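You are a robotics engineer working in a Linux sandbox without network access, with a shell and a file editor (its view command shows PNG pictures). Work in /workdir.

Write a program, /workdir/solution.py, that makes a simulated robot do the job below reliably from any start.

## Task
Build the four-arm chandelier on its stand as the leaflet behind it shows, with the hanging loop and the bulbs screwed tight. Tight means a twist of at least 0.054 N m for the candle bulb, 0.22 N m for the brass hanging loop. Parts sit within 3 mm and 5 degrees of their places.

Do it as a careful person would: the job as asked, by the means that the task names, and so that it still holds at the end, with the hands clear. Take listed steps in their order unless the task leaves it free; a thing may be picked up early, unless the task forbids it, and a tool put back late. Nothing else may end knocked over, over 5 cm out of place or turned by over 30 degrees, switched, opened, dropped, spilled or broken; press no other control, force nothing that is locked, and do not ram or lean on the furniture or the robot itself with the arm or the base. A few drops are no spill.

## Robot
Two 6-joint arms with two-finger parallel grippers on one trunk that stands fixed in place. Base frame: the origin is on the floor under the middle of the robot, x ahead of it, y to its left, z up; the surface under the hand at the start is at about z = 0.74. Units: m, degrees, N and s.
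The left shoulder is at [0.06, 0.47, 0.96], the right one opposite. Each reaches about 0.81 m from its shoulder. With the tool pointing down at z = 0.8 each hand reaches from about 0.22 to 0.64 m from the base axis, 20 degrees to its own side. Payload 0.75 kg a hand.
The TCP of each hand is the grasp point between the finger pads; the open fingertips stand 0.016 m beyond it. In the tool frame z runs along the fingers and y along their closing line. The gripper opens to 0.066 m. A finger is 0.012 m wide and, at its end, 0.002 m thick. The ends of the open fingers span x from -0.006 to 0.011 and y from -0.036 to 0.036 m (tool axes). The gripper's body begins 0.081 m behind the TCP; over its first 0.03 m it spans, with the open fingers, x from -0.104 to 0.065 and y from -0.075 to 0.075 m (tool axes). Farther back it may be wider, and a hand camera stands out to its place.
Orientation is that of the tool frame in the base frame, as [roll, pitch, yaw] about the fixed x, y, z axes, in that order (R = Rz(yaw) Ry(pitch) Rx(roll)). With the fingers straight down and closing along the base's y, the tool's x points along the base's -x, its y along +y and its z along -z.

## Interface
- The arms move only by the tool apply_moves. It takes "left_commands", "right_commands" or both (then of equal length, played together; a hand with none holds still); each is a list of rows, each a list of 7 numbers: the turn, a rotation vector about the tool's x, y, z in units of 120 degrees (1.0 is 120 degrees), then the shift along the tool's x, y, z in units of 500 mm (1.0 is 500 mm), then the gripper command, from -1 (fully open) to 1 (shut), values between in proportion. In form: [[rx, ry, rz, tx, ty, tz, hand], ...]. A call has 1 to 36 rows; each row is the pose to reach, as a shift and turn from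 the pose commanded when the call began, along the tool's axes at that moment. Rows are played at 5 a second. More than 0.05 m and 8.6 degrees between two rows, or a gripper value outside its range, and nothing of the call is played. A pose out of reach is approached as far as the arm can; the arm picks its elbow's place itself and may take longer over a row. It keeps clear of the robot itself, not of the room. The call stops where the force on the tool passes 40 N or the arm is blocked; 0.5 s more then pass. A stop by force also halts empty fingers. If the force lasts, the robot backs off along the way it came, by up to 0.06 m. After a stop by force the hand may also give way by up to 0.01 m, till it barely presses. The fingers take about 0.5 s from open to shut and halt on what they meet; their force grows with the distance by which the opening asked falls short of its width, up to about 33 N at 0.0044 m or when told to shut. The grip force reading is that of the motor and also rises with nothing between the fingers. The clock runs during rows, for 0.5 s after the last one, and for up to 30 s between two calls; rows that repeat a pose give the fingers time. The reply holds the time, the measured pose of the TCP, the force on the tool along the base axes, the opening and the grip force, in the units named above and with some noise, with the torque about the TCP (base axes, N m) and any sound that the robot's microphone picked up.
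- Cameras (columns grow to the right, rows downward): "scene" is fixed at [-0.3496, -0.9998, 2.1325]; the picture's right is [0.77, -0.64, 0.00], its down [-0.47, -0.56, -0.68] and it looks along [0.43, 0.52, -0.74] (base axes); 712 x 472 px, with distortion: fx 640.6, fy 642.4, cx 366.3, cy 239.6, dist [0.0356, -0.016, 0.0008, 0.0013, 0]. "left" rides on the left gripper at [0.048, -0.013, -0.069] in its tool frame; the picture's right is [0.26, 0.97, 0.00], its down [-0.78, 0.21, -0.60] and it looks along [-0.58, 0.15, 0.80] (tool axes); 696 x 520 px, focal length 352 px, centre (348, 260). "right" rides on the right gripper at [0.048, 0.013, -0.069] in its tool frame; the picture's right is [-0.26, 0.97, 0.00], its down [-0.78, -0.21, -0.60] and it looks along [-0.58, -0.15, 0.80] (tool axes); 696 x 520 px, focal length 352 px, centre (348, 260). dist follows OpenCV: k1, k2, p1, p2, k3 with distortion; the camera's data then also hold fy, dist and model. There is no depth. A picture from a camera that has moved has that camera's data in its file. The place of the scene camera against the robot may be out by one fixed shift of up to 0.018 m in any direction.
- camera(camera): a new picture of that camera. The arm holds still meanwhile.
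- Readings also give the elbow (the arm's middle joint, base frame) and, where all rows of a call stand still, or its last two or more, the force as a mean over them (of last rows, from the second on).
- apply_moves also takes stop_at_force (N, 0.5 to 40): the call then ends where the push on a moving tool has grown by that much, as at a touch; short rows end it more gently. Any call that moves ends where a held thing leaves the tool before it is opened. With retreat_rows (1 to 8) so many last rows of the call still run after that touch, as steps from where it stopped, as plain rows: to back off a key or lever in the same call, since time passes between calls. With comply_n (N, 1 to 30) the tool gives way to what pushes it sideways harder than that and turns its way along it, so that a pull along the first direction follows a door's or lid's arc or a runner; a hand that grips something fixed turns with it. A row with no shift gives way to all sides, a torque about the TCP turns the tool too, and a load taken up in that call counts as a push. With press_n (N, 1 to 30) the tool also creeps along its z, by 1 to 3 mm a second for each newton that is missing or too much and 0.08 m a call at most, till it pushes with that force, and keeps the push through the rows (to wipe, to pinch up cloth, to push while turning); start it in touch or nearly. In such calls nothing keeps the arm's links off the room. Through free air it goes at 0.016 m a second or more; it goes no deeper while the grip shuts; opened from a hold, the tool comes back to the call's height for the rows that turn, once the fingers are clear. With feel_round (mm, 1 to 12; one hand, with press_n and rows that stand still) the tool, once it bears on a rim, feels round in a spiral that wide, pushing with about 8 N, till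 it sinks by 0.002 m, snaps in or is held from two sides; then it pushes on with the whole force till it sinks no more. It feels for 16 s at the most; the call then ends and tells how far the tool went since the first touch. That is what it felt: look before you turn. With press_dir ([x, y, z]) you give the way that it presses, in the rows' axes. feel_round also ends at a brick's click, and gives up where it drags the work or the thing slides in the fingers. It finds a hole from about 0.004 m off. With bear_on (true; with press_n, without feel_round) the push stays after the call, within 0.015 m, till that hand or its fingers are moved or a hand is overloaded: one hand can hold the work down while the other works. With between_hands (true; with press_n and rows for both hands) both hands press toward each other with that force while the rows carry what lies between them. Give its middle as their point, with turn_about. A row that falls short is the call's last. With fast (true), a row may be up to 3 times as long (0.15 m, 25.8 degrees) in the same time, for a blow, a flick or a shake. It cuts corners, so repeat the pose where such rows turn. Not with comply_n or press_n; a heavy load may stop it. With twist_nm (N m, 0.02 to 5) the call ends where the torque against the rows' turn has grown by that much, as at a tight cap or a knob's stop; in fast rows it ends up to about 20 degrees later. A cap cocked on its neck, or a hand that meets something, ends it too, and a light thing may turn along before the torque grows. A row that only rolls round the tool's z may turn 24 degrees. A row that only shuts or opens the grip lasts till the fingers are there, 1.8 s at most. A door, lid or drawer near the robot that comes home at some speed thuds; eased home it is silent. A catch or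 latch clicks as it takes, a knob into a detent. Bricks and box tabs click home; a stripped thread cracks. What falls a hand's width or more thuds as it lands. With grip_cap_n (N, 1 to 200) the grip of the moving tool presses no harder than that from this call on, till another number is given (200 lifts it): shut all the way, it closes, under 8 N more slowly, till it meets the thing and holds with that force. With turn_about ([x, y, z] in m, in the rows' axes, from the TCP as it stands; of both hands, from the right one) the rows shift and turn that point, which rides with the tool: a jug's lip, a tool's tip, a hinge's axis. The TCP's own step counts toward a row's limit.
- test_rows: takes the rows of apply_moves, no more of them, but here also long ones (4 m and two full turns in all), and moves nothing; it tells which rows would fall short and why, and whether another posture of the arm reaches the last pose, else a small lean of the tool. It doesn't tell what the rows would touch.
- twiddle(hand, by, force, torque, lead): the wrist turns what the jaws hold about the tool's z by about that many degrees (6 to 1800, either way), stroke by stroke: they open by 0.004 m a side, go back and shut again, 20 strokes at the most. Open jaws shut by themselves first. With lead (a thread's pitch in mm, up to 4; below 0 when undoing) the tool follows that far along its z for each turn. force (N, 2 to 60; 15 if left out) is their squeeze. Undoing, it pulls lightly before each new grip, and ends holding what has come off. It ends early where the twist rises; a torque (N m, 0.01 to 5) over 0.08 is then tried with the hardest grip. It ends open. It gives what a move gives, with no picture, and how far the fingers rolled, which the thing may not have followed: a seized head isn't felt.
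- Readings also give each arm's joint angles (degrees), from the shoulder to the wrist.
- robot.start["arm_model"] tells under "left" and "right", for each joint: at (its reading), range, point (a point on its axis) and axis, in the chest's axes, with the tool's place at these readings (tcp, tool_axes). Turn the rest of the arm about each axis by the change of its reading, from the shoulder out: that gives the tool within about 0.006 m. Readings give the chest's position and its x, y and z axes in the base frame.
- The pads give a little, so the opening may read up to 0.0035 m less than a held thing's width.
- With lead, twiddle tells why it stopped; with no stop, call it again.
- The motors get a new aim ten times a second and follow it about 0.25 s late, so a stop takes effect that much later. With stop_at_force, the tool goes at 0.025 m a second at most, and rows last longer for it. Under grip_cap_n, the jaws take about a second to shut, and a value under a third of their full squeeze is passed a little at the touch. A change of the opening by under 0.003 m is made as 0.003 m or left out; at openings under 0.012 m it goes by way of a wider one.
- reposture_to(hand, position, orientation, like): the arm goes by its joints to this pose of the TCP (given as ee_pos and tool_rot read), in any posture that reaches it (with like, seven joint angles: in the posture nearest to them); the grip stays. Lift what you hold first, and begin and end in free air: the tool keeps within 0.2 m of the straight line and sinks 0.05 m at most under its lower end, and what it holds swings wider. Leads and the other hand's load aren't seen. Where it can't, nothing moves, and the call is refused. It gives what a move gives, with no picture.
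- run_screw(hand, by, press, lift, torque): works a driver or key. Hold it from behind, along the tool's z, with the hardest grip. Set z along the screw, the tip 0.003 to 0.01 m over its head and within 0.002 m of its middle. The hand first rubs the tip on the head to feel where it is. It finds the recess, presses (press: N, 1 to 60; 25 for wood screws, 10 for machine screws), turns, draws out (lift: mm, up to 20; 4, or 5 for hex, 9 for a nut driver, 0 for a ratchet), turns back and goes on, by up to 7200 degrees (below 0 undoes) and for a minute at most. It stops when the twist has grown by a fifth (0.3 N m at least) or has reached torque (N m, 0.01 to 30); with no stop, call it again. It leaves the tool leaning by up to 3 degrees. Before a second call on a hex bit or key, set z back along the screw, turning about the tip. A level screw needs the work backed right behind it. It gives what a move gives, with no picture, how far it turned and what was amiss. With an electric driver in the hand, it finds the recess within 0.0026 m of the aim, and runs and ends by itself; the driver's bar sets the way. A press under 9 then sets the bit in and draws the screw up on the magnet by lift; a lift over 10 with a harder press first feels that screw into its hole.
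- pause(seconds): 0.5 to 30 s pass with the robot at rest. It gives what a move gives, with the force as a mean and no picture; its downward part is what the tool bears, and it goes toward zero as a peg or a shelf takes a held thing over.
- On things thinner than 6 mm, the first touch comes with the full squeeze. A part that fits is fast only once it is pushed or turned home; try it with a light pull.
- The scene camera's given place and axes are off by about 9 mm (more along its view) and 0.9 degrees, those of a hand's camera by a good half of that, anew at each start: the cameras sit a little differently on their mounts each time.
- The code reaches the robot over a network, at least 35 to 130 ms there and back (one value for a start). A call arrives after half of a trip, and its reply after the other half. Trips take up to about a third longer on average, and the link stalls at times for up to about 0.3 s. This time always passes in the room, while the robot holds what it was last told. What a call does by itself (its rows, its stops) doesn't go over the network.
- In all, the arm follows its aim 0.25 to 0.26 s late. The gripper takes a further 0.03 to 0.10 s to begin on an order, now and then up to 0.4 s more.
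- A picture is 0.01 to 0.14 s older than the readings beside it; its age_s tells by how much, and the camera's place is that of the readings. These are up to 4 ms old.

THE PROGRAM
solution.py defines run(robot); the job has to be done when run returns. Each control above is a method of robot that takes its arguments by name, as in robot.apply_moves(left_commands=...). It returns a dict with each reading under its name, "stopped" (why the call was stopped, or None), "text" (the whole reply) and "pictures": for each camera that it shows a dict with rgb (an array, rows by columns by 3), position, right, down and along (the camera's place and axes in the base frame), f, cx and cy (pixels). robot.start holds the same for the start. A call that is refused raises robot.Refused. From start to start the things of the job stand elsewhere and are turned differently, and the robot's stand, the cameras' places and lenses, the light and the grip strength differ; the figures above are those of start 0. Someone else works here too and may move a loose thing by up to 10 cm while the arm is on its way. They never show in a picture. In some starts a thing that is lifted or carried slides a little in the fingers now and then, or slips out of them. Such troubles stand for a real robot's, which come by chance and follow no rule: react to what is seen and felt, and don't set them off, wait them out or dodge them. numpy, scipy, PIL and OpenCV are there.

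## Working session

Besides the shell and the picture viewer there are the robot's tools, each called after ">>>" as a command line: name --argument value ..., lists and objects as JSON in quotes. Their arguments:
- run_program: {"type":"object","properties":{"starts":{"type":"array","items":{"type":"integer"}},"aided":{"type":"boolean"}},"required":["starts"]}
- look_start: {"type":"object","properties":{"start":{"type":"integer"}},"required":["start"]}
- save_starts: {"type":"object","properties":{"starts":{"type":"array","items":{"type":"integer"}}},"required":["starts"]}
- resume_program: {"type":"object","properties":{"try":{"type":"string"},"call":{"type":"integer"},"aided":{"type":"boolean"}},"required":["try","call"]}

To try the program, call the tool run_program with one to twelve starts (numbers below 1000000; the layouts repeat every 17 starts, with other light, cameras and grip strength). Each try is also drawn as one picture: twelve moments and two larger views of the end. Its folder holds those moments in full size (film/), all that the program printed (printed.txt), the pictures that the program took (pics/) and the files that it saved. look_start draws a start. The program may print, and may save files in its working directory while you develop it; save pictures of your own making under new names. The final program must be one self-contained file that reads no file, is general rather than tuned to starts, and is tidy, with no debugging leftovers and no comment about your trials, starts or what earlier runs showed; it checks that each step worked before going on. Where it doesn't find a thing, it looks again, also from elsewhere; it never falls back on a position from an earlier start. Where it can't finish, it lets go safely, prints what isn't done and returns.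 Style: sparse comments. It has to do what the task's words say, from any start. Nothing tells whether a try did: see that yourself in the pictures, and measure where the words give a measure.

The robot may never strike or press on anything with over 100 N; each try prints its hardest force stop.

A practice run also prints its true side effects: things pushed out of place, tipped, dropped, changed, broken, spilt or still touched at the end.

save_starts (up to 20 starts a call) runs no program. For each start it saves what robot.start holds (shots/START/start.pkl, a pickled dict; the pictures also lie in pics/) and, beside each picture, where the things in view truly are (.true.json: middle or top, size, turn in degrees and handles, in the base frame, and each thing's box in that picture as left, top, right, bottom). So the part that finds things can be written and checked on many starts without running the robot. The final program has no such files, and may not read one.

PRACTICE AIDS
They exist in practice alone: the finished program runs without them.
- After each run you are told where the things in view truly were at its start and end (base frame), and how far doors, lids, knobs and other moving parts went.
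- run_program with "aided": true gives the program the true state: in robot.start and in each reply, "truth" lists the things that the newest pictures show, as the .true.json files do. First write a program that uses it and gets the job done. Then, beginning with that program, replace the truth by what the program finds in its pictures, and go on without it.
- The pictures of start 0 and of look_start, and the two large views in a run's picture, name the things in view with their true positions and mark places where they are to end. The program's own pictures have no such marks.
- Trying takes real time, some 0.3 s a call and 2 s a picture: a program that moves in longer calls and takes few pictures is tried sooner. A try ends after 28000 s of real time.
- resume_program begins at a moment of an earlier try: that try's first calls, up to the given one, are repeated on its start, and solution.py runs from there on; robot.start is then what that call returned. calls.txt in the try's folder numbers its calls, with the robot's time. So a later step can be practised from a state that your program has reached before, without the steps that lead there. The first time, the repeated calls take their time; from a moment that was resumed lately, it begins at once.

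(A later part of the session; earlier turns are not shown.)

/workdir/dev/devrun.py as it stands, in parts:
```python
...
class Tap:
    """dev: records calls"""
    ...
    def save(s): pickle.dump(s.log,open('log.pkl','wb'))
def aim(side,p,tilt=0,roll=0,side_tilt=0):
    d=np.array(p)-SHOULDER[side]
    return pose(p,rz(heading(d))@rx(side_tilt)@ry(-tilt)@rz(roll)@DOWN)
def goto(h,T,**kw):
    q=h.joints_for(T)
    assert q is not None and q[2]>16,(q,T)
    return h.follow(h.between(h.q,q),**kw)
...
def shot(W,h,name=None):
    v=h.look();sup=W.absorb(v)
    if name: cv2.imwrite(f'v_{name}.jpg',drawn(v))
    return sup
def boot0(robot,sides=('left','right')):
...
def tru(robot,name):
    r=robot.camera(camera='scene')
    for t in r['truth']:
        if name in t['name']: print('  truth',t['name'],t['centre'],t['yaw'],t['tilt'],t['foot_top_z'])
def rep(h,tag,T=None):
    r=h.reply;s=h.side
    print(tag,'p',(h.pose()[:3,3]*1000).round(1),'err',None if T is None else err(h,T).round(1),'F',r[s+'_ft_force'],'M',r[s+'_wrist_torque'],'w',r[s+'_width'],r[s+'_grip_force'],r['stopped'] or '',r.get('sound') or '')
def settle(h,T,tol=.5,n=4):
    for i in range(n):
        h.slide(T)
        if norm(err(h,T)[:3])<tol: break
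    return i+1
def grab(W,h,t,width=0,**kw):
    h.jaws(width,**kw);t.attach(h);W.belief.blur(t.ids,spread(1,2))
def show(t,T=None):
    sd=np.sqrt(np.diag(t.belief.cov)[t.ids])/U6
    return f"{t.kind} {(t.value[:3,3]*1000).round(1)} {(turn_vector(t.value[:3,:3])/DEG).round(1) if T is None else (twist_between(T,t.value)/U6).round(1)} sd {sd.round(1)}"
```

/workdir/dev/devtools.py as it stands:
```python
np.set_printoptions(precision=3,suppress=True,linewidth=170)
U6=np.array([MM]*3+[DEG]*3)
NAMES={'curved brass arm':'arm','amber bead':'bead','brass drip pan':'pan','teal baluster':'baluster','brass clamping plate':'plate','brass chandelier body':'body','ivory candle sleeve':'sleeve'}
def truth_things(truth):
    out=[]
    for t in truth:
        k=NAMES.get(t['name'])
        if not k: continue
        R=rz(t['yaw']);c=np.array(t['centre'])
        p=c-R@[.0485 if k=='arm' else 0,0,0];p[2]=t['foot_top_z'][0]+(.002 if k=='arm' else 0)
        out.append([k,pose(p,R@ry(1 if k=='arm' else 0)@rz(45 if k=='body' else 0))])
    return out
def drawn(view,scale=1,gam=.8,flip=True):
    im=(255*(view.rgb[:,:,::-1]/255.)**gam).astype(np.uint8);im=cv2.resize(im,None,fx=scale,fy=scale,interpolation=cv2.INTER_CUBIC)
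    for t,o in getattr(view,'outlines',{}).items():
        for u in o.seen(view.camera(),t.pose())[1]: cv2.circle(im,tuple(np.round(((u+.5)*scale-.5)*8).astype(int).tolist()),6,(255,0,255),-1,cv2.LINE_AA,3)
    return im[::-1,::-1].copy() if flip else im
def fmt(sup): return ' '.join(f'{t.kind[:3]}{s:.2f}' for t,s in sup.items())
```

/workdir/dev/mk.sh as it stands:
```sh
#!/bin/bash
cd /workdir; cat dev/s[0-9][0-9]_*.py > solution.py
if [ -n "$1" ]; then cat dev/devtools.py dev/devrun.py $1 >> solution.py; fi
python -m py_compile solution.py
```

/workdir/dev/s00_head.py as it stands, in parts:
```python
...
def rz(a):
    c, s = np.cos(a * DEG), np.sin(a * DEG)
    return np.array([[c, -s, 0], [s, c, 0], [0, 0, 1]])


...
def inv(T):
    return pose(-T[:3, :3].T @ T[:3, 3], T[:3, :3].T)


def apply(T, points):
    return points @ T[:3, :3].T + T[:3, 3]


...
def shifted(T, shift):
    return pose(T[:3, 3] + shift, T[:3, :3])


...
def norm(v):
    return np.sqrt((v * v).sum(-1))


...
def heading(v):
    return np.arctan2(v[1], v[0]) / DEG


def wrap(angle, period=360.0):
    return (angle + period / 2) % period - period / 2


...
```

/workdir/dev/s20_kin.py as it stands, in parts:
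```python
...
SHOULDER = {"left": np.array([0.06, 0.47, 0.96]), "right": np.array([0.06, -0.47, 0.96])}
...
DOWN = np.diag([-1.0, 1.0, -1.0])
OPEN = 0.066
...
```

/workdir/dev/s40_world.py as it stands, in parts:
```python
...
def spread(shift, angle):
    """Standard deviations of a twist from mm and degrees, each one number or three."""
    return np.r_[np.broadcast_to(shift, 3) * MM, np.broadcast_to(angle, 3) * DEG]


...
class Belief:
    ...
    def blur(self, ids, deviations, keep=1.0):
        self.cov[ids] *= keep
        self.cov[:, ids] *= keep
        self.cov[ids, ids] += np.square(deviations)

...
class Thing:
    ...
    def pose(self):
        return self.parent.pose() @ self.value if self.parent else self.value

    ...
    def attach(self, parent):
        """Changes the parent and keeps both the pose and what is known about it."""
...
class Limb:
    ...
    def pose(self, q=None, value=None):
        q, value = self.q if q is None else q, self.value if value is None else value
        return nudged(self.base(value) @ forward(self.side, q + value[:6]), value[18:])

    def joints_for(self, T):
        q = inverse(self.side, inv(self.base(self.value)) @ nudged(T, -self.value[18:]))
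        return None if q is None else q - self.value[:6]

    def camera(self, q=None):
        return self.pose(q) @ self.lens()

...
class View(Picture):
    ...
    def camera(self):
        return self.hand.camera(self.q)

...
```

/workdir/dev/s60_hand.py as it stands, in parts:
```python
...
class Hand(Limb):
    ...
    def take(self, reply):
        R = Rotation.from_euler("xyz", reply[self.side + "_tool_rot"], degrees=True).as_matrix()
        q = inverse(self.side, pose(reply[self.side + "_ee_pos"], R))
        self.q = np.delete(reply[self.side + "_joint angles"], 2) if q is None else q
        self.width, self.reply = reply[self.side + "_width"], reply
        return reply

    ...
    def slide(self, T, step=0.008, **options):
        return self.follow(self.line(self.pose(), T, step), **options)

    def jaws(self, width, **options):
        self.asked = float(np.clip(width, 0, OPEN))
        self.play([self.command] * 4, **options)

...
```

View /workdir/start0/pics/000_scene.png

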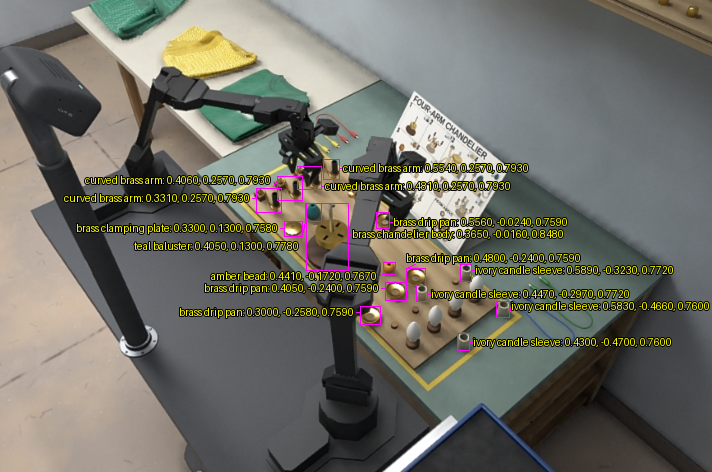

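```bash
cd /workdir; cat dev/mont.py; ls runs/014_start0 runs/014_start0/film; cat runs/014_start0/printed.txt | tail -60; cat shots/0/pics/*scene*.true.json | head -c 2500
```

```text
import sys,cv2,numpy as np
def mont(files,out,cols=3,rot=False,scale=1.0,crop=None):
    ims=[]
    for f in files:
        im=cv2.imread(f) if isinstance(f,str) else f
        if crop: im=im[crop[1]:crop[3],crop[0]:crop[2]]
        if rot: im=im[::-1,::-1]
        im=cv2.resize(im,None,fx=scale,fy=scale,interpolation=cv2.INTER_CUBIC if scale>1 else cv2.INTER_AREA)
        if isinstance(f,str): cv2.putText(im,f.split('/')[-1][:-4],(5,18),0,.6,(0,0,255),2)
        ims.append(im)
    h=max(i.shape[0] for i in ims);w=max(i.shape[1] for i in ims)
    ims=[np.pad(i,((0,h-i.shape[0]),(0,w-i.shape[1]),(0,0))) for i in ims]
    while len(ims)%cols: ims.append(ims[0]*0)
    cv2.imwrite(out,np.vstack([np.hstack(ims[r:r+cols]) for r in range(0,len(ims),cols)]))
if __name__=='__main__':
    import argparse
    a=argparse.ArgumentParser();a.add_argument('files',nargs='+');a.add_argument('-o',default='tmp/m.jpg');a.add_argument('-c',type=int,default=3);a.add_argument('-r',action='store_true');a.add_argument('-s',type=float,default=1);a.add_argument('-k',type=int,nargs=4)
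    a=a.parse_args();mont(a.files,a.o,a.c,a.r,a.s,a.k)
runs/014_start0:
calls.txt
film
film.png
log.pkl
pics
printed.txt
solution.py
v_a.jpg
v_b.jpg
v_c.jpg
v_d.jpg
v_e.jpg
v_f.jpg
v_g.jpg
v_h.jpg
v_i.jpg
v_j.jpg
v_k.jpg
v_l.jpg

runs/014_start0/film:
00_0s.png
01_17s.png
02_31s.png
03_54s.png
04_62s.png
05_67s.png
06_72s.png
07_80s.png
08_93s.png
09_116s.png
10_130s.png
11_137s.png
tra0.65 bod0.87 arm0.82 arm0.79 arm0.85 bal0.85 loo0.83 pan0.72 pan0.69 sle0.70 bul0.87 fin0.99 fin0.99
tra0.65 arm0.88 arm0.80 arm0.84 arm0.81 loo0.89 fin0.99 fin0.99
tra0.81 bod0.90 pla0.93 bea0.89 pan0.72 pan0.77 pan0.70 pan0.68 sle0.68 bul0.92 bul0.87 bul0.82 fin0.97 fin0.86
tra0.56 bod0.88 arm0.75 arm0.76 pla0.90 bal0.02 bea0.97 loo0.87 pan0.66 pan0.68 pan0.71 sle0.95 sle0.76 fin0.99 fin0.99
tra0.79 bod0.84 arm0.61 arm0.63 arm0.68 arm0.75 bal0.91 bea0.88 pan0.74 pan0.81 pan0.73 pan0.73 fin0.97 fin0.98
tra0.88 bod0.80 bea0.97 loo0.78 pan0.57 pan0.62 pan0.77 pan0.69 sle0.83 fin0.98 fin0.99
at p [362.5 -20.6 856.4] err [ 0.1 -0.6 -1.3  0.   0.4 -0. ] F [3.3, 2.6, -6.1] M [-0.25, 0.11, 0.06] w 0.0661 0.1  
shut p [362.1 -20.2 856.6] err [-0.3 -0.2 -1.1  0.   0.2 -0.1] F [2.1, 2.4, -3.8] M [0.28, -0.3, 0.08] w 0.0094 33.1  
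drag p [353.9 -32.1 857.4] err [-8.5  7.8 -0.3  0.3  0.2  1. ] F [7.2, 22.6, -5.2] M [-0.12, 0.14, -0.1] w 0.0094 33.0  
  truth brass chandelier body [0.357, -0.028, 0.849] -22.0 0 [0.752, 0.945]
drag p [353.1 -60.6 857.9] err [-9.3  9.3  0.1  0.1  0.1  1.3] F [5.3, 21.8, -5.5] M [-0.07, 0.18, -0.08] w 0.0094 32.8  
  truth brass chandelier body [0.356, -0.056, 0.849] -17.0 0 [0.752, 0.945]
drag p [377.9 -60.5 856.7] err [-14.4   9.5  -1.1  -0.1   0.4   1.7] F [-19.3, -8.8, 8.4] M [-0.16, 0.25, 0.09] w 0.0094 32.8  
  truth brass chandelier body [0.381, -0.057, 0.848] -18.0 0 [0.752, 0.945]
drag p [351.7 -74.  857.7] err [ 9.3 -4.1  0.   0.1 -0.1 -1.4] F [18.6, 10.7, -9.0] M [0.23, -0.35, 0.07] w 0.0094 33.0  
  truth brass chandelier body [0.355, -0.07, 0.849] -20.0 0 [0.752, 0.945]
drag p [352.1 -30.4 855.8] err [  9.7 -10.4  -1.9  -0.7   0.6  -1.9] F [-7.1, -27.3, 8.1] M [-0.01, -0.3, 0.1] w 0.0094 32.7  
  truth brass chandelier body [0.353, -0.028, 0.848] -20.0 0 [0.752, 0.945]
drag p [356.5   5.  855.3] err [  9.1 -10.1  -2.5  -0.6   0.4  -1.4] F [-9.3, -26.4, 9.0] M [-0.05, -0.29, -0.1] w 0.0094 33.0  
  truth brass chandelier body [0.357, 0.007, 0.849] -20.0 0 [0.752, 0.945]
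tra0.26 bod0.61 arm0.13 arm0.17 arm0.23 loo0.22 fin1.00 fin0.99 body [350.3  28.5 752.3] [ 0.   0.1 16.9] sd [2.1 1.4 0.1 0.1 0.1 7.8]
  truth brass chandelier body [0.357, 0.007, 0.848] -20.0 0 [0.752, 0.945]
[ 27.696  23.801 111.477  -1.635  44.43  118.68 ]
tra0.42 arm0.85 arm0.76 arm0.73
at p [406.  294.  798.3] err [ 0.  -0.3 -0.   0.   0.  -0.1] F [-2.4, 2.1, -2.1] M [-0.21, -0.25, 0.04] w 0.0301 0.1  
shut p [406.1 294.4 798.3] err [ 0.1  0.1  0.   0.1 -0.1  0.1] F [6.1, -2.4, 0.5] M [0.09, 0.36, 0.06] w 0.0067 33.1  
tra0.43 arm0.79 arm0.94 arm0.77 arm [-9.6 -0.1 44.7] [ 1.2 -0.2 -1.2 -0.5  0.2  0.1] sd [0.6 0.8 0.8 0.5 1.3 0.8]
tra0.60 arm0.83 arm0.45 arm0.83 arm0.86 arm [-11.3  -0.3  43.9] [-0.5 -0.4 -2.1  0.8  0.  -3.1] sd [0.5 0.7 1.  0.6 1.8 0.7]
[ 56.279  26.875  66.705  -2.058  85.296 -19.037]
tra0.74 bod0.08 arm0.46 bal0.87 loo0.80
tra0.83 bod0.04 arm0.42 bal0.85 loo0.91 arm [-11.6  -0.1  44.7] [-0.7 -0.3 -1.3  1.2  1.2 -3.3] sd [0.4 0.7 0.7 0.6 1.5 0.7]
1
tra0.78 bod0.03 arm0.43 bal0.83 arm [-11.6  -0.1  44.8] [-0.8 -0.3 -1.2  1.4  1.4 -3.4] sd [0.3 0.7 0.7 0.5 1.4 0.7] body [350.3  28.5 752.4] [ 0.   0.1 16.9] sd [2.1 1.4 0.1 0.1 0.1 7.8]
4
above p [338.3  68.1 886.2] err [ 0.1 -0.2 -0.1 -0.   0.1  0. ] F [4.1, -5.1, -1.3] M [0.24, 0.1, -0.04] w 0.0052 32.1  
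in -0.003 p [338.3  68.2 881.8] err [ 0.1 -0.1  0.5 -0.1 -0.1  0.1] F [2.6, -3.3, 5.5] M [0.28, 0.26, 0.04] w 0.0052 32.9  
in -0.008 p [339.1  67.2 880.2] err [ 0.9 -1.1  3.9 -0.3 -0.2  0.1] F [2.3, -3.6, 10.7] M [0.15, 0.25, 0.01] w 0.0052 33.4  
in -0.016 p [340.6  67.  877.4] err [ 2.4 -1.3  9.1 -0.7 -0.8  0. ] F [3.5, -4.1, 14.9] M [0.13, 0.22, 0.01] w 0.005 32.7  
in -0.024 p [339.3  68.1 863.9] err [ 1.2 -0.2  3.7 -0.3 -0.4  0. ] F [0.0, 1.7, 7.2] M [-0.03, -0.09, -0.04] w 0.0047 32.7  
in -0.03 p [339.5  67.7 858.3] err [ 1.4 -0.6  4.  -0.4 -0.5  0.3] F [1.0, 0.3, 7.9] M [0.16, 0.19, 0.01] w 0.0047 32.9  
  truth curved brass arm [0.331, 0.257, 0.793] -90.0 1 [0.75, 0.836]
  truth curved brass arm [0.336, 0.087, 0.828] 101.0 57 [0.757, 0.9]
  truth curved brass arm [0.481, 0.257, 0.793] -90.0 1 [0.75, 0.836]
  truth curved brass arm [0.554, 0.257, 0.793] -90.0 1 [0.75, 0.836]
tra0.67 bod0.07 arm0.02 bal0.87 bea0.64 loo0.85 pan0.69 pan0.60 sle0.69 sle0.74 bul0.90 bul0.88 arm [ 1.5 26.5 61.6] [-1.1  0.4 90.2] sd [3.  2.4 2.1 2.4 2.1 8. ]
{"time_s": 0.0, "things": [{"name": "brass chandelier body", "centre": [0.365, -0.016, 0.848], "size": [0.152, 0.152, 0.193], "yaw": -28.0, "tilt": 0, "foot_top_z": [0.752, 0.945], "box": [306, 203, 348, 270]}, {"name": "curved brass arm", "centre": [0.331, 0.257, 0.793], "size": [0.115, 0.028, 0.085], "yaw": -90.0, "tilt": 1, "foot_top_z": [0.75, 0.835], "box": [256, 188, 281, 212]}, {"name": "brass drip pan", "centre": [0.3, -0.258, 0.759], "size": [0.055, 0.055, 0.015], "yaw": -111.0, "tilt": 0, "foot_top_z": [0.752, 0.767], "box": [360, 306, 380, 324]}, {"name": "ivory candle sleeve", "centre": [0.447, -0.297, 0.772], "size": [0.027, 0.027, 0.04], "yaw": -80.0, "tilt": 0, "foot_top_z": [0.752, 0.792], "box": [416, 285, 427, 301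]}, {"name": "curved brass arm", "centre": [0.406, 0.257, 0.793], "size": [0.115, 0.028, 0.085], "yaw": -90.0, "tilt": 1, "foot_top_z": [0.75, 0.835], "box": [277, 176, 302, 200]}, {"name": "brass drip pan", "centre": [0.405, -0.24, 0.759], "size": [0.055, 0.055, 0.015], "yaw": -90.0, "tilt": 0, "foot_top_z": [0.752, 0.767], "box": [385, 282, 406, 300]}, {"name": "ivory candle sleeve", "centre": [0.589, -0.323, 0.772], "size": [0.027, 0.027, 0.04], "yaw": -104.0, "tilt": 0, "foot_top_z": [0.752, 0.792], "box": [460, 264, 471, 281]}, {"name": "curved brass arm", "centre": [0.481, 0.257, 0.793], "size": [0.115, 0.028, 0.085], "yaw": -90.0, "tilt": 1, "foot_top_z": [0.75, 0.835], "box": [297, 166, 321, 189]}, {"name": "brass drip pan", "centre": [0.48, -0.24, 0.759], "size": [0.055, 0.055, 0.015], "yaw": -90.0, "tilt": 0, "foot_top_z": [0.752, 0.767], "box": [406, 268, 425, 285]}, {"name": "ivory candle sleeve", "centre": [0.43, -0.47, 0.76], "size": [0.027, 0.027, 0.04], "yaw": -177.0, "tilt": 0, "foot_top_z": [0.74, 0.78], "box": [457, 333, 469, 350]}, {"name": "curved brass arm", "centre": [0.554, 0.257, 0.793], "size": [0.115, 0.028, 0.085], "yaw": -90.0, "tilt": 1, "foot_top_z": [0.75, 0.835], "box": [323, 159, 339, 179]}, {"name": "brass drip pan", "centre": [0.556, -0.024, 0.759], "size": [0.055, 0.055, 0.015], "yaw": 109.0, "tilt": 0, "foot_top_z": [0.752, 0.767], "box": [376, 212, 389, 228]}, {"name": "ivory candle sleeve", "centre": [0.583, -0.466, 0.76], "size": [0.027, 0.027, 0.04], "yaw": -61.0, "tilt": 0, "foot_top_z": [0.74, 0.78], "box": [496, 301, 509, 317]}, {"name": "brass clamping plate", "centre": [0.33, 0.13, 0.758], "size": [0.053, 0.053, 0.012], "yaw": -90.0, "tilt": 0, "foot_top_z": [0.752, 0.764], "box": [2
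```

```bash
cd /workdir; python dev/mont.py runs/014_start0/v_{a,d,e,g,j,l}.jpg -c 3 -s 0.9; ls runs/008_start16/pics | head -50
```

```text
000_left.json
000_left.png
000_right.json
000_right.png
000_scene.json
000_scene.png
011_left.json
011_left.png
016_left.json
016_left.png
021_left.json
021_left.png
026_left.json
026_left.png
031_left.json
031_left.png
033_left.json
033_left.png
037_left.json
037_left.png
040_left.json
040_left.png
044_left.json
044_left.png
049_left.json
049_left.png
054_left.json
054_left.png
057_left.json
057_left.png
062_left.json
062_left.png
067_left.json
067_left.png
072_left.json
072_left.png
077_left.json
077_left.png
082_left.json
082_left.png
087_left.json
087_left.png
094_left.json
094_left.png
099_left.json
099_left.png
104_left.json
104_left.png
106_left.json
106_left.png
```

View /workdir/tmp/m.jpg

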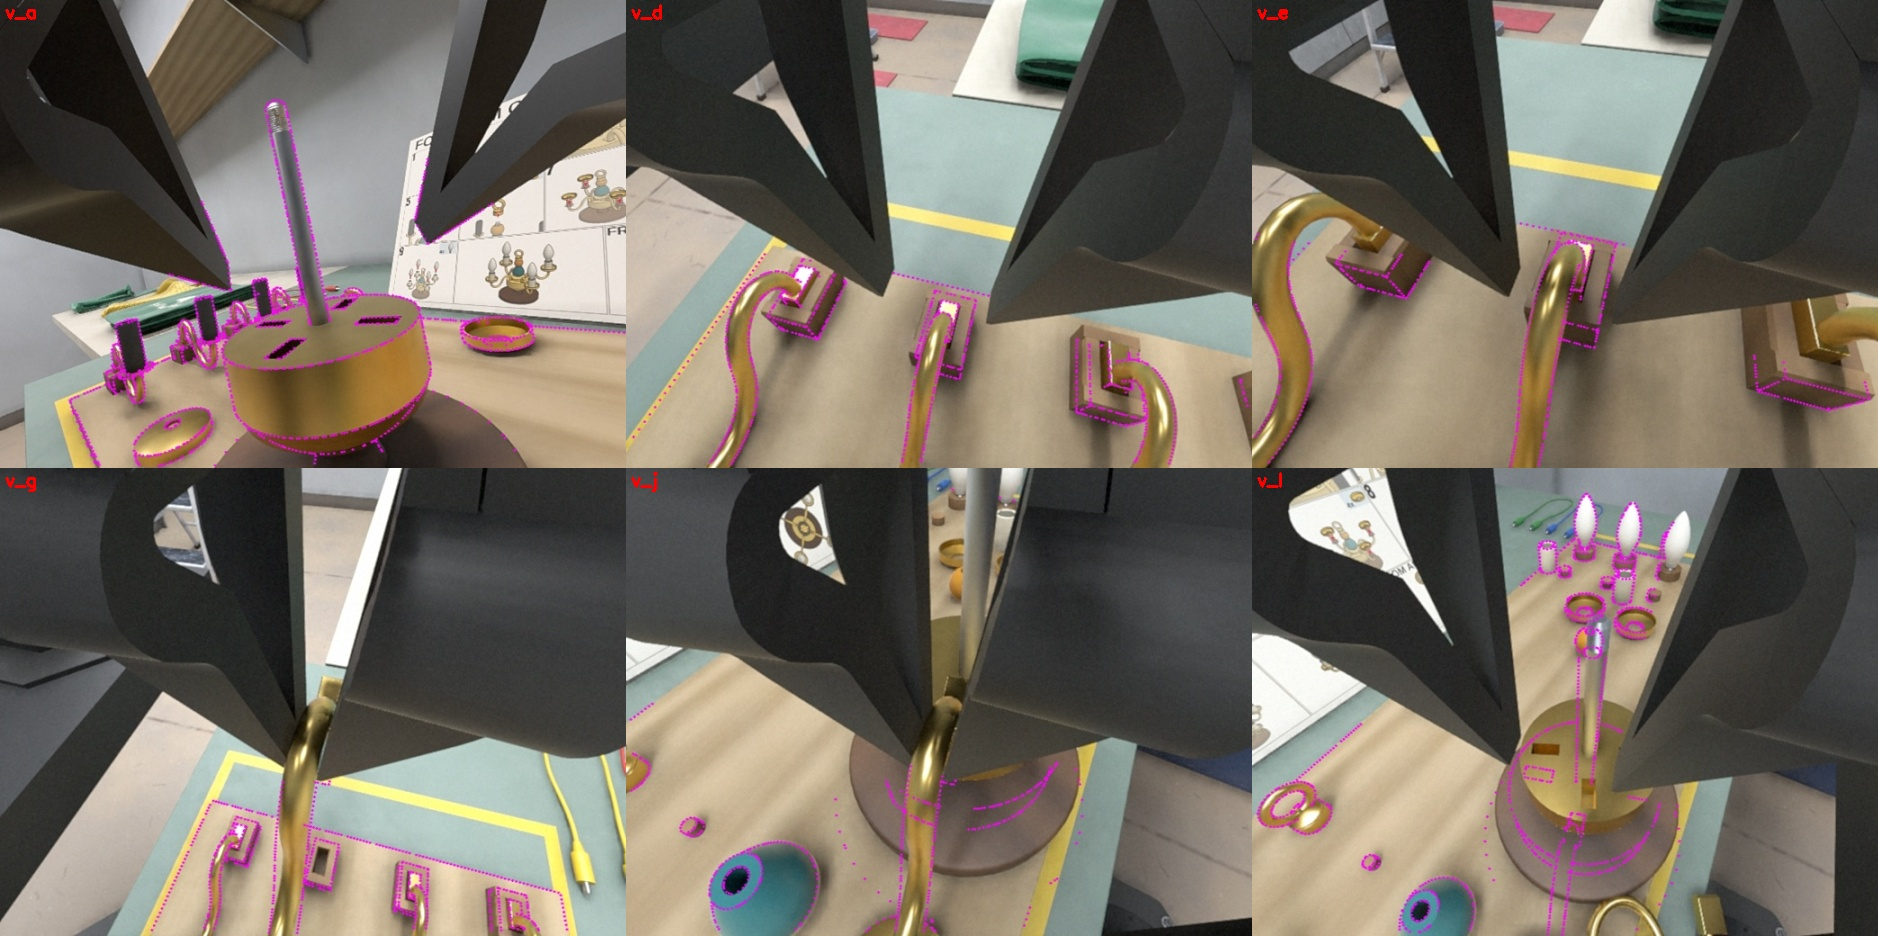

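```bash
cd /workdir; cat > tmp/e3.py <<'E'
def pick_arm(W,h,arm,tag,z=.066):
    best=None
    for a in (90,-90):
        grasp=pose([.0911,0,z],rz(a)@DOWN)@pose([-.0034,0,0])
        q=h.joints_for(arm.pose()@grasp)
        if best is None or abs(q[5]+40)<best[0]: best=abs(q[5]+40),grasp
    grasp=best[1]
    G=arm.pose()@grasp;print(h.joints_for(G))
    goto(h,shifted(G,[0,0,.17]));h.jaws(.04);h.slide(shifted(G,[0,0,.05]),.02);print(fmt(shot(W,h,tag+'a')));G=arm.pose()@grasp
    settle(h,G);rep(h,'at',G);shot(W,h,tag+'b');grab(W,h,arm);v0=arm.value;rep(h,'shut',G);print(fmt(shot(W,h,tag+'c')),show(arm,v0))
    h.slide(shifted(G,[0,0,.03]),.004);rep(h,'up');h.slide(shifted(G,[0,0,.19]),.01);W.belief.blur(arm.ids,spread(1,2));print(fmt(shot(W,h,tag+'d')),show(arm,v0))
    return v0
def put_arm(robot,W,h,arm,k,v0,tag,off=(0,0)):
    b=W.body
    seat=lambda dz:b.pose()@pose(R=rz(90*k))@pose([.029+off[0],off[1],.0874+dz])@inv(arm.value)
    print(h.joints_for(seat(.06)))
    goto(h,seat(.07));print(fmt(shot(W,h,tag+'e')));h.slide(seat(.02),.02);print(fmt(shot(W,h,tag+'f')),show(arm,v0));print(settle(h,seat(.004)));print(fmt(shot(W,h,tag+'g')),show(arm,v0),show(b))
    print(settle(h,seat(.002),.3));rep(h,'above',seat(.002))
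    for dz in(-.002,-.005,-.009,-.014,-.02,-.026):
        h.slide(seat(dz),.003,learn=False);rep(h,f'in {dz}',seat(dz))
    W.belief.blur(arm.ids,spread(1,3));print(fmt(shot(W,h,tag+'h')),show(arm,v0))
    h.slide(h.pose());h.jaws(.04);arm.attach(b);W.belief.blur(arm.ids,spread(2,2));h.slide(shifted(h.pose(),[0,0,.06]),.02);print(fmt(shot(W,h,tag+'i')),show(arm))
    h.slide(shifted(h.pose(),[0,0,.06]),.02)
def run(robot):
    robot=Tap(robot);W,H=boot0(robot,('left',));h=H['left'];b=W.body
    arms=sorted([p for p in W.parts if p.kind=='arm'],key=lambda p:p.value[0,3])
    try:
        for i,k in((0,1),(1,2)):
            v0=pick_arm(W,h,arms[i],str(i));put_arm(robot,W,h,arms[i],k,v0,str(i))
        goto(h,aim('left',[.25,.42,1.03]));tru(robot,'arm');tru(robot,'body')
    finally: robot.save()
E
dev/mk.sh tmp/e3.py
```

```text
(no output)
```

>>> run_program --starts '[0]' --aided true

```text
start 0: the program ran to its end; ended at 131 s after 85 calls; force stops 0; side effects: none; picture: runs/015_start0/film.png
truly, at the start (base frame, m): brass chandelier body middle [0.365, -0.016, 0.848], turned -28.0 degrees; curved brass arm middle [0.331, 0.257, 0.793], turned -90.0 degrees; brass drip pan middle [0.3, -0.258, 0.759], turned -111.0 degrees; ivory candle sleeve middle [0.447, -0.297, 0.772], turned -80.0 degrees; curved brass arm middle [0.406, 0.257, 0.793], turned -90.0 degrees; brass drip pan middle [0.405, -0.24, 0.759], turned -90.0 degrees; ivory candle sleeve middle [0.589, -0.323, 0.772], turned -104.0 degrees; curved brass arm middle [0.481, 0.257, 0.793], turned -90.0 degrees; brass drip pan middle [0.48, -0.24, 0.759], turned -90.0 degrees; ivory candle sleeve middle [0.43, -0.47, 0.76], turned -177.0 degrees; curved brass arm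 middle [0.554, 0.257, 0.793], turned -90.0 degrees; brass drip pan middle [0.556, -0.024, 0.759], turned 109.0 degrees; ivory candle sleeve middle [0.583, -0.466, 0.76], turned -61.0 degrees; brass clamping plate middle [0.33, 0.13, 0.758], turned -90.0 degrees; teal baluster middle [0.405, 0.13, 0.778], turned -90.0 degrees; amber bead middle [0.441, -0.172, 0.767], turned -51.0 degrees
truly, at the end (base frame, m): brass chandelier body middle [0.365, -0.016, 0.848], turned -28.0 degrees; curved brass arm middle [0.343, 0.058, 0.855], turned 107.0 degrees; brass drip pan middle [0.3, -0.258, 0.759], turned -111.0 degrees; ivory candle sleeve middle [0.447, -0.297, 0.772], turned -80.0 degrees; curved brass arm middle [0.291, -0.038, 0.855], turned -163.0 degrees; brass drip pan middle [0.405, -0.24, 0.759], turned -90.0 degrees; ivory candle sleeve middle [0.589, -0.323, 0.772], turned -104.0 degrees; curved brass arm middle [0.481, 0.257, 0.793], turned -90.0 degrees; brass drip pan middle [0.48, -0.24, 0.759], turned -90.0 degrees; ivory candle sleeve middle [0.43, -0.47, 0.76], turned -177.0 degrees; curved brass arm middle [0.554, 0.257, 0.793], turned -90.0 degrees; brass drip pan middle [0.556, -0.024, 0.759], turned 109.0 degrees; ivory candle sleeve middle [0.583, -0.466, 0.76], turned -61.0 degrees; brass clamping plate middle [0.33, 0.13, 0.758], turned -90.0 degrees; teal baluster middle [0.405, 0.13, 0.778], turned -90.0 degrees; candle bulb middle [0.33, -0.39, 0.8], turned -90.0 degrees
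l0.73
at p [409.7 214.1 817.8] err [-0.1  0.1 -0.  -0.1 -0.2  0.2] F [3.1, -3.7, 5.5] M [0.19, 0.32, 0.11] w 0.0398 0.1  
shut p [409.2 214.3 816.5] err [-0.5  0.3 -1.4  0.  -0.2  0.2] F [-1.3, 0.2, 5.9] M [0.02, -0.06, -0.01] w 0.0178 33.4  
tra0.33 arm0.70 arm0.82 arm [ 3.2 91.1 64.8] [0.4 0.3 0.2 0.4 0.2 0.2] sd [0.2 0.2 0.3 0.1 0.2 0.1]
up p [410.3 214.2 846.5] err None F [-2.2, 0.8, -10.1] M [-0.23, -0.34, -0.02] w 0.0178 32.8  
tra0.61 arm0.71 arm0.58 bal0.91 arm [ 3.  91.4 64.6] [0.2 0.6 0.  0.2 0.4 0.3] sd [0.2 0.2 0.3 0.1 0.2 0.1]
[70.774 46.251 36.488 -1.566 95.791 -1.172]
tra0.84 bod0.87 arm0.39 arm0.65 pan0.53 pan0.43 bul0.82
tra0.88 bod0.79 arm0.52 arm0.65 pan0.74 bul0.88 arm [ 3.1 91.3 64.4] [ 0.3  0.5 -0.1  0.2  0.3  0.4] sd [0.2 0.2 0.2 0.1 0.1 0.1]
4
tra0.84 bod0.82 arm0.67 arm0.65 pan0.78 bul0.79 arm [ 3.1 91.3 64.4] [ 0.3  0.5 -0.1  0.2  0.4  0.4] sd [0.2 0.2 0.2 0.1 0.1 0.1] body [365.1 -16.1 752.1] [ 0.1  0.1 16.8] sd [0.2 0.2 0.1 0.1 0.1 0.1]
4
above p [250.5 -54.1 905. ] err [-0.5  0.1 -0.8  0.1  0.1 -0. ] F [-7.8, 23.1, -7.4] M [-0.32, -0.14, 0.02] w 0.0178 33.0  
in -0.002 p [251.  -55.1 903.9] err [-0.1 -0.9  2.  -0.3 -0.  -0. ] F [-1.7, 4.8, 0.1] M [-0.27, -0.04, -0.02] w 0.0178 33.4  
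in -0.005 p [251.3 -54.6 899.9] err [ 0.3 -0.4  1.  -0.2 -0.1 -0. ] F [-3.6, 10.5, 0.4] M [-0.25, -0.04, 0.0] w 0.0178 32.9  
in -0.009 p [251.1 -54.6 896.4] err [ 0.1 -0.4  1.6  0.1 -0.  -0. ] F [1.0, -1.9, 4.2] M [0.3, 0.24, 0.06] w 0.0178 32.8  
in -0.014 p [251.1 -54.8 893.6] err [ 0.1 -0.6  3.8 -0.   0.1  0.1] F [5.2, -14.4, 3.6] M [0.4, 0.11, 0.11] w 0.0178 33.1  
in -0.02 p [251.  -54.2 883.5] err [ 0.  -0.  -0.4 -0.2 -0.1 -0. ] F [3.0, -8.9, 4.9] M [0.3, 0.22, 0.06] w 0.0178 33.1  
in -0.026 p [251.1 -54.6 879.9] err [ 0.1 -0.4  2.  -0.1  0.  -0. ] F [-0.5, -1.7, 6.9] M [0.46, -0.05, 0.08] w 0.0178 32.9  
tra0.85 bod0.86 arm0.66 pan0.71 arm [ 3.3 91.1 64.5] [ 0.5  0.3 -0.   0.3  0.8  0.6] sd [0.2 0.2 0.3 0.1 0.2 0.1]
tra0.81 bod0.84 arm0.55 arm0.73 pan0.65 pan0.72 pan0.81 pan0.63 sle0.66 bul0.91 bul0.80 bul0.92 bul0.82 arm [-29.4   0.7  64.4] [ -1.2  -0.4 179.9] sd [0.2 0.2 0.4 0.2 0.2 0.2]
  truth curved brass arm [0.343, 0.058, 0.855] 107.0 1 [0.812, 0.898]
  truth curved brass arm [0.291, -0.038, 0.855] -163.0 1 [0.812, 0.898]
  truth curved brass arm [0.481, 0.257, 0.793] -90.0 1 [0.75, 0.836]
  truth curved brass arm [0.554, 0.257, 0.793] -90.0 1 [0.75, 0.836]
  truth brass chandelier body [0.365, -0.016, 0.848] -28.0 0 [0.752, 0.945]
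```

```bash
cd /workdir; head -24 runs/015_start0/printed.txt; python dev/mont.py runs/015_start0/v_{0a,0c,0f,0g,0h,0i}.jpg -c 3 -s 0.9
```

```text
tra0.63 bod0.87 arm0.82 arm0.82 arm0.85 bal0.86 loo0.82 pan0.72 pan0.75 sle0.70 bul0.87 fin0.99 fin0.99
tra0.65 arm0.88 arm0.76 arm0.84 arm0.83 loo0.85 fin0.99 fin0.99
tra0.80 bod0.92 pla0.97 bea0.87 pan0.70 pan0.74 pan0.67 pan0.68 sle0.70 bul0.81 bul0.89 bul0.87 fin0.98 fin0.89
[ 43.854  19.672 113.795  -1.438  46.306  44.769]
tra0.56 arm0.66 arm0.83 arm0.80 arm0.84 pla0.91
at p [334.8 214.4 817.3] err [ 0.1  0.2 -0.2 -0.   0.1  0.3] F [4.3, -2.8, 2.8] M [0.07, 0.15, 0.02] w 0.04 0.1  
shut p [334.3 213.9 816.9] err [-0.5 -0.2 -0.6 -0.1 -0.   0.1] F [5.6, -5.0, 1.9] M [0.31, 0.31, 0.12] w 0.0178 32.6  
tra0.50 arm0.71 arm0.94 arm0.93 pla0.91 arm [ 2.9 91.  65.1] [ 0.2 -0.5 -0.1  0.6  0.2  0.7] sd [0.2 0.2 0.3 0.1 0.2 0.1]
up p [333.6 214.2 844.8] err None F [-1.1, 0.8, -10.6] M [-0.32, -0.24, 0.04] w 0.0178 33.0  
tra0.61 bod0.98 arm0.70 arm0.64 pla0.85 bal0.88 arm [ 2.5 91.3 64.4] [-0.1 -0.2 -0.7  0.2 -0.   0.7] sd [0.2 0.2 0.4 0.2 0.2 0.1]
[  55.076   20.72    80.275   -1.431   78.001 -106.494]
tra0.87 bod0.89 arm0.68 pla0.89 pan0.84
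tra0.88 bod0.88 arm0.72 pla0.89 arm [ 2.6 91.3 64.3] [-0.  -0.2 -0.8  0.2  0.   0.8] sd [0.1 0.1 0.2 0.1 0.1 0.1]
3
tra0.93 bod0.88 arm0.73 pla0.90 arm [ 2.6 91.3 64.3] [-0.  -0.2 -0.8  0.2  0.   0.8] sd [0.1 0.1 0.2 0.1 0.1 0.1] body [365.1 -16.1 751.9] [ 0.1  0.1 16.7] sd [0.2 0.2 0.2 0.1 0.1 0.1]
4
above p [326.9  97.2 906.7] err [ 0.1 -0.6  1.  -0.2 -0.   0.3] F [-8.3, 11.7, -3.8] M [0.1, 0.14, -0.02] w 0.0178 33.2  
in -0.002 p [326.9  98.1 901. ] err [ 0.2  0.3 -0.7  0.  -0.1 -0.2] F [2.8, -3.6, 4.8] M [0.35, 0.17, -0.02] w 0.0178 32.9  
in -0.005 p [327.1  97.7 898.2] err [ 0.4 -0.1 -0.5  0.  -0.1 -0.3] F [2.8, -4.2, 6.2] M [0.32, 0.22, 0.0] w 0.0178 33.1  
in -0.009 p [326.6  97.8 893.6] err [-0.2 -0.  -1.1 -0.1 -0.1 -0.1] F [2.6, -3.1, 5.7] M [0.2, 0.27, -0.04] w 0.0178 32.8  
in -0.014 p [326.6  97.5 889.1] err [-0.1 -0.3 -0.6  0.  -0.1 -0.1] F [2.0, -3.8, 5.5] M [0.25, 0.27, 0.01] w 0.0178 32.8  
in -0.02 p [326.9  97.8 883.3] err [ 0.2 -0.1 -0.4  0.  -0.1 -0. ] F [2.5, -4.4, 5.6] M [0.31, 0.25, -0.03] w 0.0178 33.6  
in -0.026 p [326.9  98.1 879.6] err [ 0.1  0.2  2.   0.1 -0.2 -0. ] F [1.2, -1.2, 8.7] M [0.13, 0.25, -0.01] w 0.0178 32.5  
tra0.91 bod0.92 arm0.77 pla0.89 arm [ 1.9 91.4 64.2] [-0.8 -0.  -1.   0.   0.   1.2] sd [0.2 0.2 0.3 0.1 0.2 0.1]
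```

View /workdir/tmp/m.jpg

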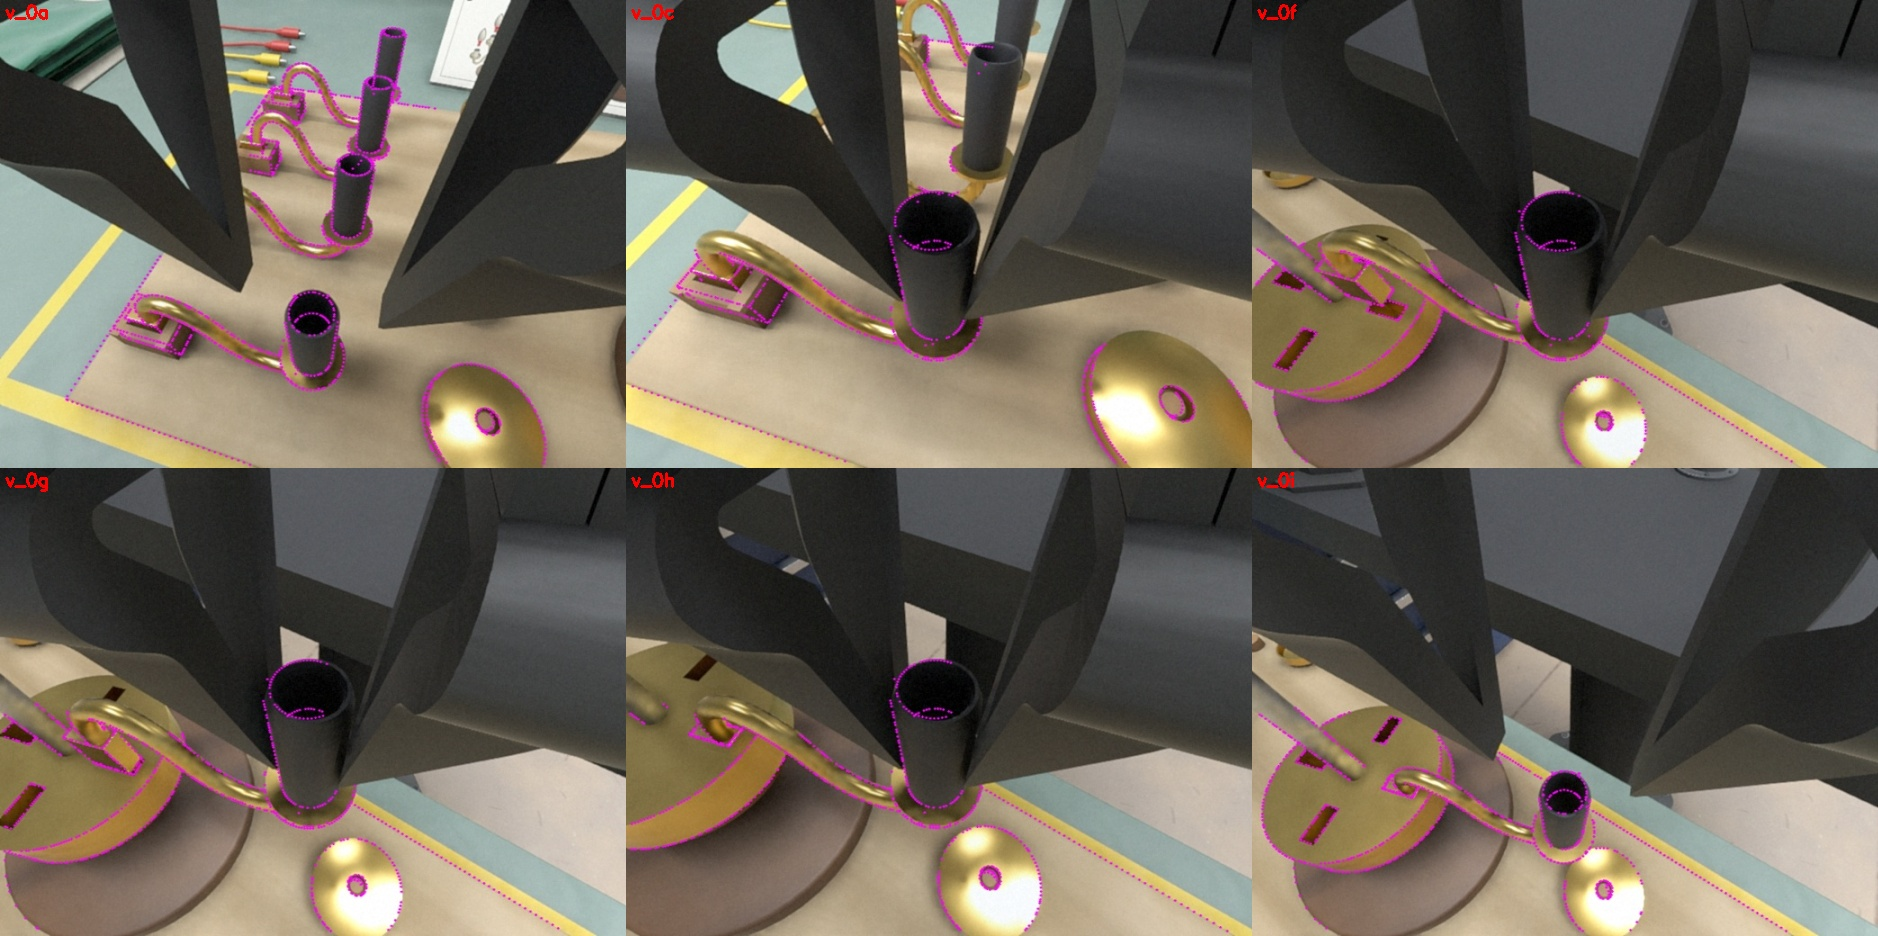

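```bash
cd /workdir; cat > tmp/e4.py <<'E'
exec_arm=0
def tool_at(h,p,tilt=0,roll=0):
    return aim(h.side,p,tilt,roll)
def pick(W,h,t,z,tag,tilt=0,roll=0,open_=OPEN,x=-.0034,**kw):
    G=lambda:aim(h.side,apply(t.pose(),np.array([0,0,z])),tilt,roll)@pose([x,0,0])
    print('--',t.kind,h.joints_for(G()))
    goto(h,shifted(G(),[0,0,.15]));h.jaws(OPEN);h.slide(shifted(G(),[0,0,.07]),.02);print(fmt(shot(W,h,tag+'a')));h.jaws(open_)
    g=G();settle(h,shifted(g,[0,0,.02]),1);settle(h,g);rep(h,'at',g);grab(W,h,t,**kw);v0=t.value;rep(h,'shut',g);print(fmt(shot(W,h,tag+'b')),show(t,v0))
    h.slide(shifted(g,[0,0,.03]),.004);h.slide(shifted(g,[0,0,.12]),.01);W.belief.blur(t.ids,spread(.5,1));print(fmt(shot(W,h,tag+'c')),show(t,v0));rep(h,'up')
    return v0
def seat_fn(h,t,frame,roll=None):
    def seat(dz):
        F=frame()@pose([0,0,dz]);best=None
        for a in range(0,360,3):
            T=F@pose(R=rz(a))@inv(t.value);q=h.joints_for(T)
            if q is not None:
                c=abs(wrap(heading(-T[:2,0]+T[:2,2]*1e-3)-heading(F[:3,3]-SHOULDER[h.side])-(roll or 0)))
                if best is None or c<best[0]: best=c,a
        return best[1]
    a=seat(0)
    return lambda dz:frame()@pose([0,0,dz],rz(a))@inv(t.value)
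def put(W,h,t,seat,v0,tag,dzs,high=.02):
    print(h.joints_for(seat(high)))
    T=h.pose();goto(h,shifted(aim(h.side,(T[:3,3]+SHOULDER[h.side]*[1,1,0]*.2)/[1.2,1.2,1]*[1,1,0]+[0,0,1.0]),[0,0,0]))
    goto(h,seat(high));print(fmt(shot(W,h,tag+'d')),show(t,v0));print(settle(h,seat(.003)));print(fmt(shot(W,h,tag+'e')),show(t,v0))
    print(settle(h,seat(.002),.4));rep(h,'above',seat(.002))
    for dz in dzs:
        h.slide(seat(dz),.004,learn=False);rep(h,f'in {dz}',seat(dz))
    W.belief.blur(t.ids,spread(1,3));print(fmt(shot(W,h,tag+'f')),show(t,v0))
def release(W,h,t,parent,drop,up,tag):
    h.slide(h.pose());h.jaws(min(OPEN,h.width+.014));t.attach(parent);t.value=shifted(t.value,[0,0,-drop]);W.belief.blur(t.ids,spread(2,2));h.slide(shifted(h.pose(),[0,0,up]),.02);print(fmt(shot(W,h,tag+'g')),show(t));rep(h,'rel')
def kind(W,k): return [p for p in W.parts if p.kind==k]
E
sed -n '/^def pick_arm/,/^def run/p' tmp/e3.py | head -n -1 >> tmp/e4.py
cat >> tmp/e4.py <<'E'
def run(robot):
    robot=Tap(robot);W,H=boot0(robot);h=H['right'];b=W.body
    try:
        c=b.pose()[:3,3]
        G=aim('right',c+[0,0,.0874+.011],55,0)@pose([-.003,0,-.008]);pre=G@pose([0,0,-.06])
        goto(h,shifted(pre,[0,0,.13]));h.slide(pre,.02);shot(W,h);settle(h,G);h.jaws(0)
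        h.slide(shifted(G,[-.06,.03,0]),.005,learn=False)
        h.slide(h.pose());h.jaws(OPEN);h.slide(h.pose()@pose([0,0,-.06]));h.slide(shifted(h.pose(),[0,0,.15]),.02)
        goto(h,aim('right',[.25,-.42,1.03]))
        b.put(dict(truth_things(robot.camera(camera='scene')['truth']))['body'],spread((.6,.6,.3),(.2,.2,1)));print(show(b))
        h=H['left'];arms=sorted(kind(W,'arm'),key=lambda p:p.value[0,3])
        v0=pick_arm(W,h,arms[0],'A');put_arm(robot,W,h,arms[0],2,v0,'A')
        top=lambda:b.pose()@pose([0,0,.194])
        t=kind(W,'plate')[0];v0=pick(W,h,t,.0175,'P');s=seat_fn(h,t,top);put(W,h,t,s,v0,'P',(-.003,-.008,-.02,-.05,-.08),.01);release(W,h,t,b,.0266,.1,'P')
        t=kind(W,'baluster')[0];v0=pick(W,h,t,.024,'B');s=seat_fn(h,t,top);put(W,h,t,s,v0,'B',(-.003,-.008,-.02,-.05,-.08,-.09),.01);release(W,h,t,b,.005,.09,'B')
        tru(robot,'plate');tru(robot,'balu')
        t=kind(W,'loop')[0];print(show(t));goto(h,aim('left',[.45,.2,1.0]));print(fmt(shot(W,h,'L0')),show(t));goto(h,aim('left',[.25,.42,1.03]))
        h=H['right']
        t=kind(W,'bead')[0];v0=pick(W,h,t,.021,'D');s=seat_fn(h,t,top);put(W,h,t,s,v0,'D',(-.003,-.008,-.02,-.035,-.046),.01);release(W,h,t,b,0,.05,'D')
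        a=arms[0];top=lambda:a.pose()@pose([.0911,0,.0829])
        t=min(kind(W,'pan'),key=lambda p:p.value[0,3]);v0=pick(W,h,t,.0195,'N');s=seat_fn(h,t,top,90);put(W,h,t,s,v0,'N',(-.003,-.008,-.02,-.035,-.047),.02);release(W,h,t,a,0,.09,'N')
        t=min(kind(W,'sleeve'),key=lambda p:norm(p.value[:2,3]-[.447,-.297]));v0=pick(W,h,t,.033,'S',open_=.05);s=seat_fn(h,t,top,90);put(W,h,t,s,v0,'S',(-.003,-.008,-.02,-.035,-.046),.02);release(W,h,t,a,0,.07,'S')
        tru(robot,'bead');tru(robot,'pan');tru(robot,'sleeve')
        t=kind(W,'bulb')[0];v0=pick(W,h,t,.056,'U',x=0,grip_cap_n=15);s=seat_fn(h,t,top,90);put(W,h,t,s,v0,'U',(-.002,-.005,-.008,-.012),.02)
        h.slide(shifted(h.pose(),[0,0,-.002]));rep(h,'pre')
        for i in range(3):
            r=h.take(robot.twiddle(hand='right',by=1080,force=10,torque=.07,lead=2.8));print(r['text']);rep(h,'tw');print(fmt(shot(W,h,f'U{i}')),show(t,v0))
    except Exception: traceback.print_exc(file=sys.stdout)
    robot.save()
E
dev/mk.sh tmp/e4.py
```

```text
(no output)
```

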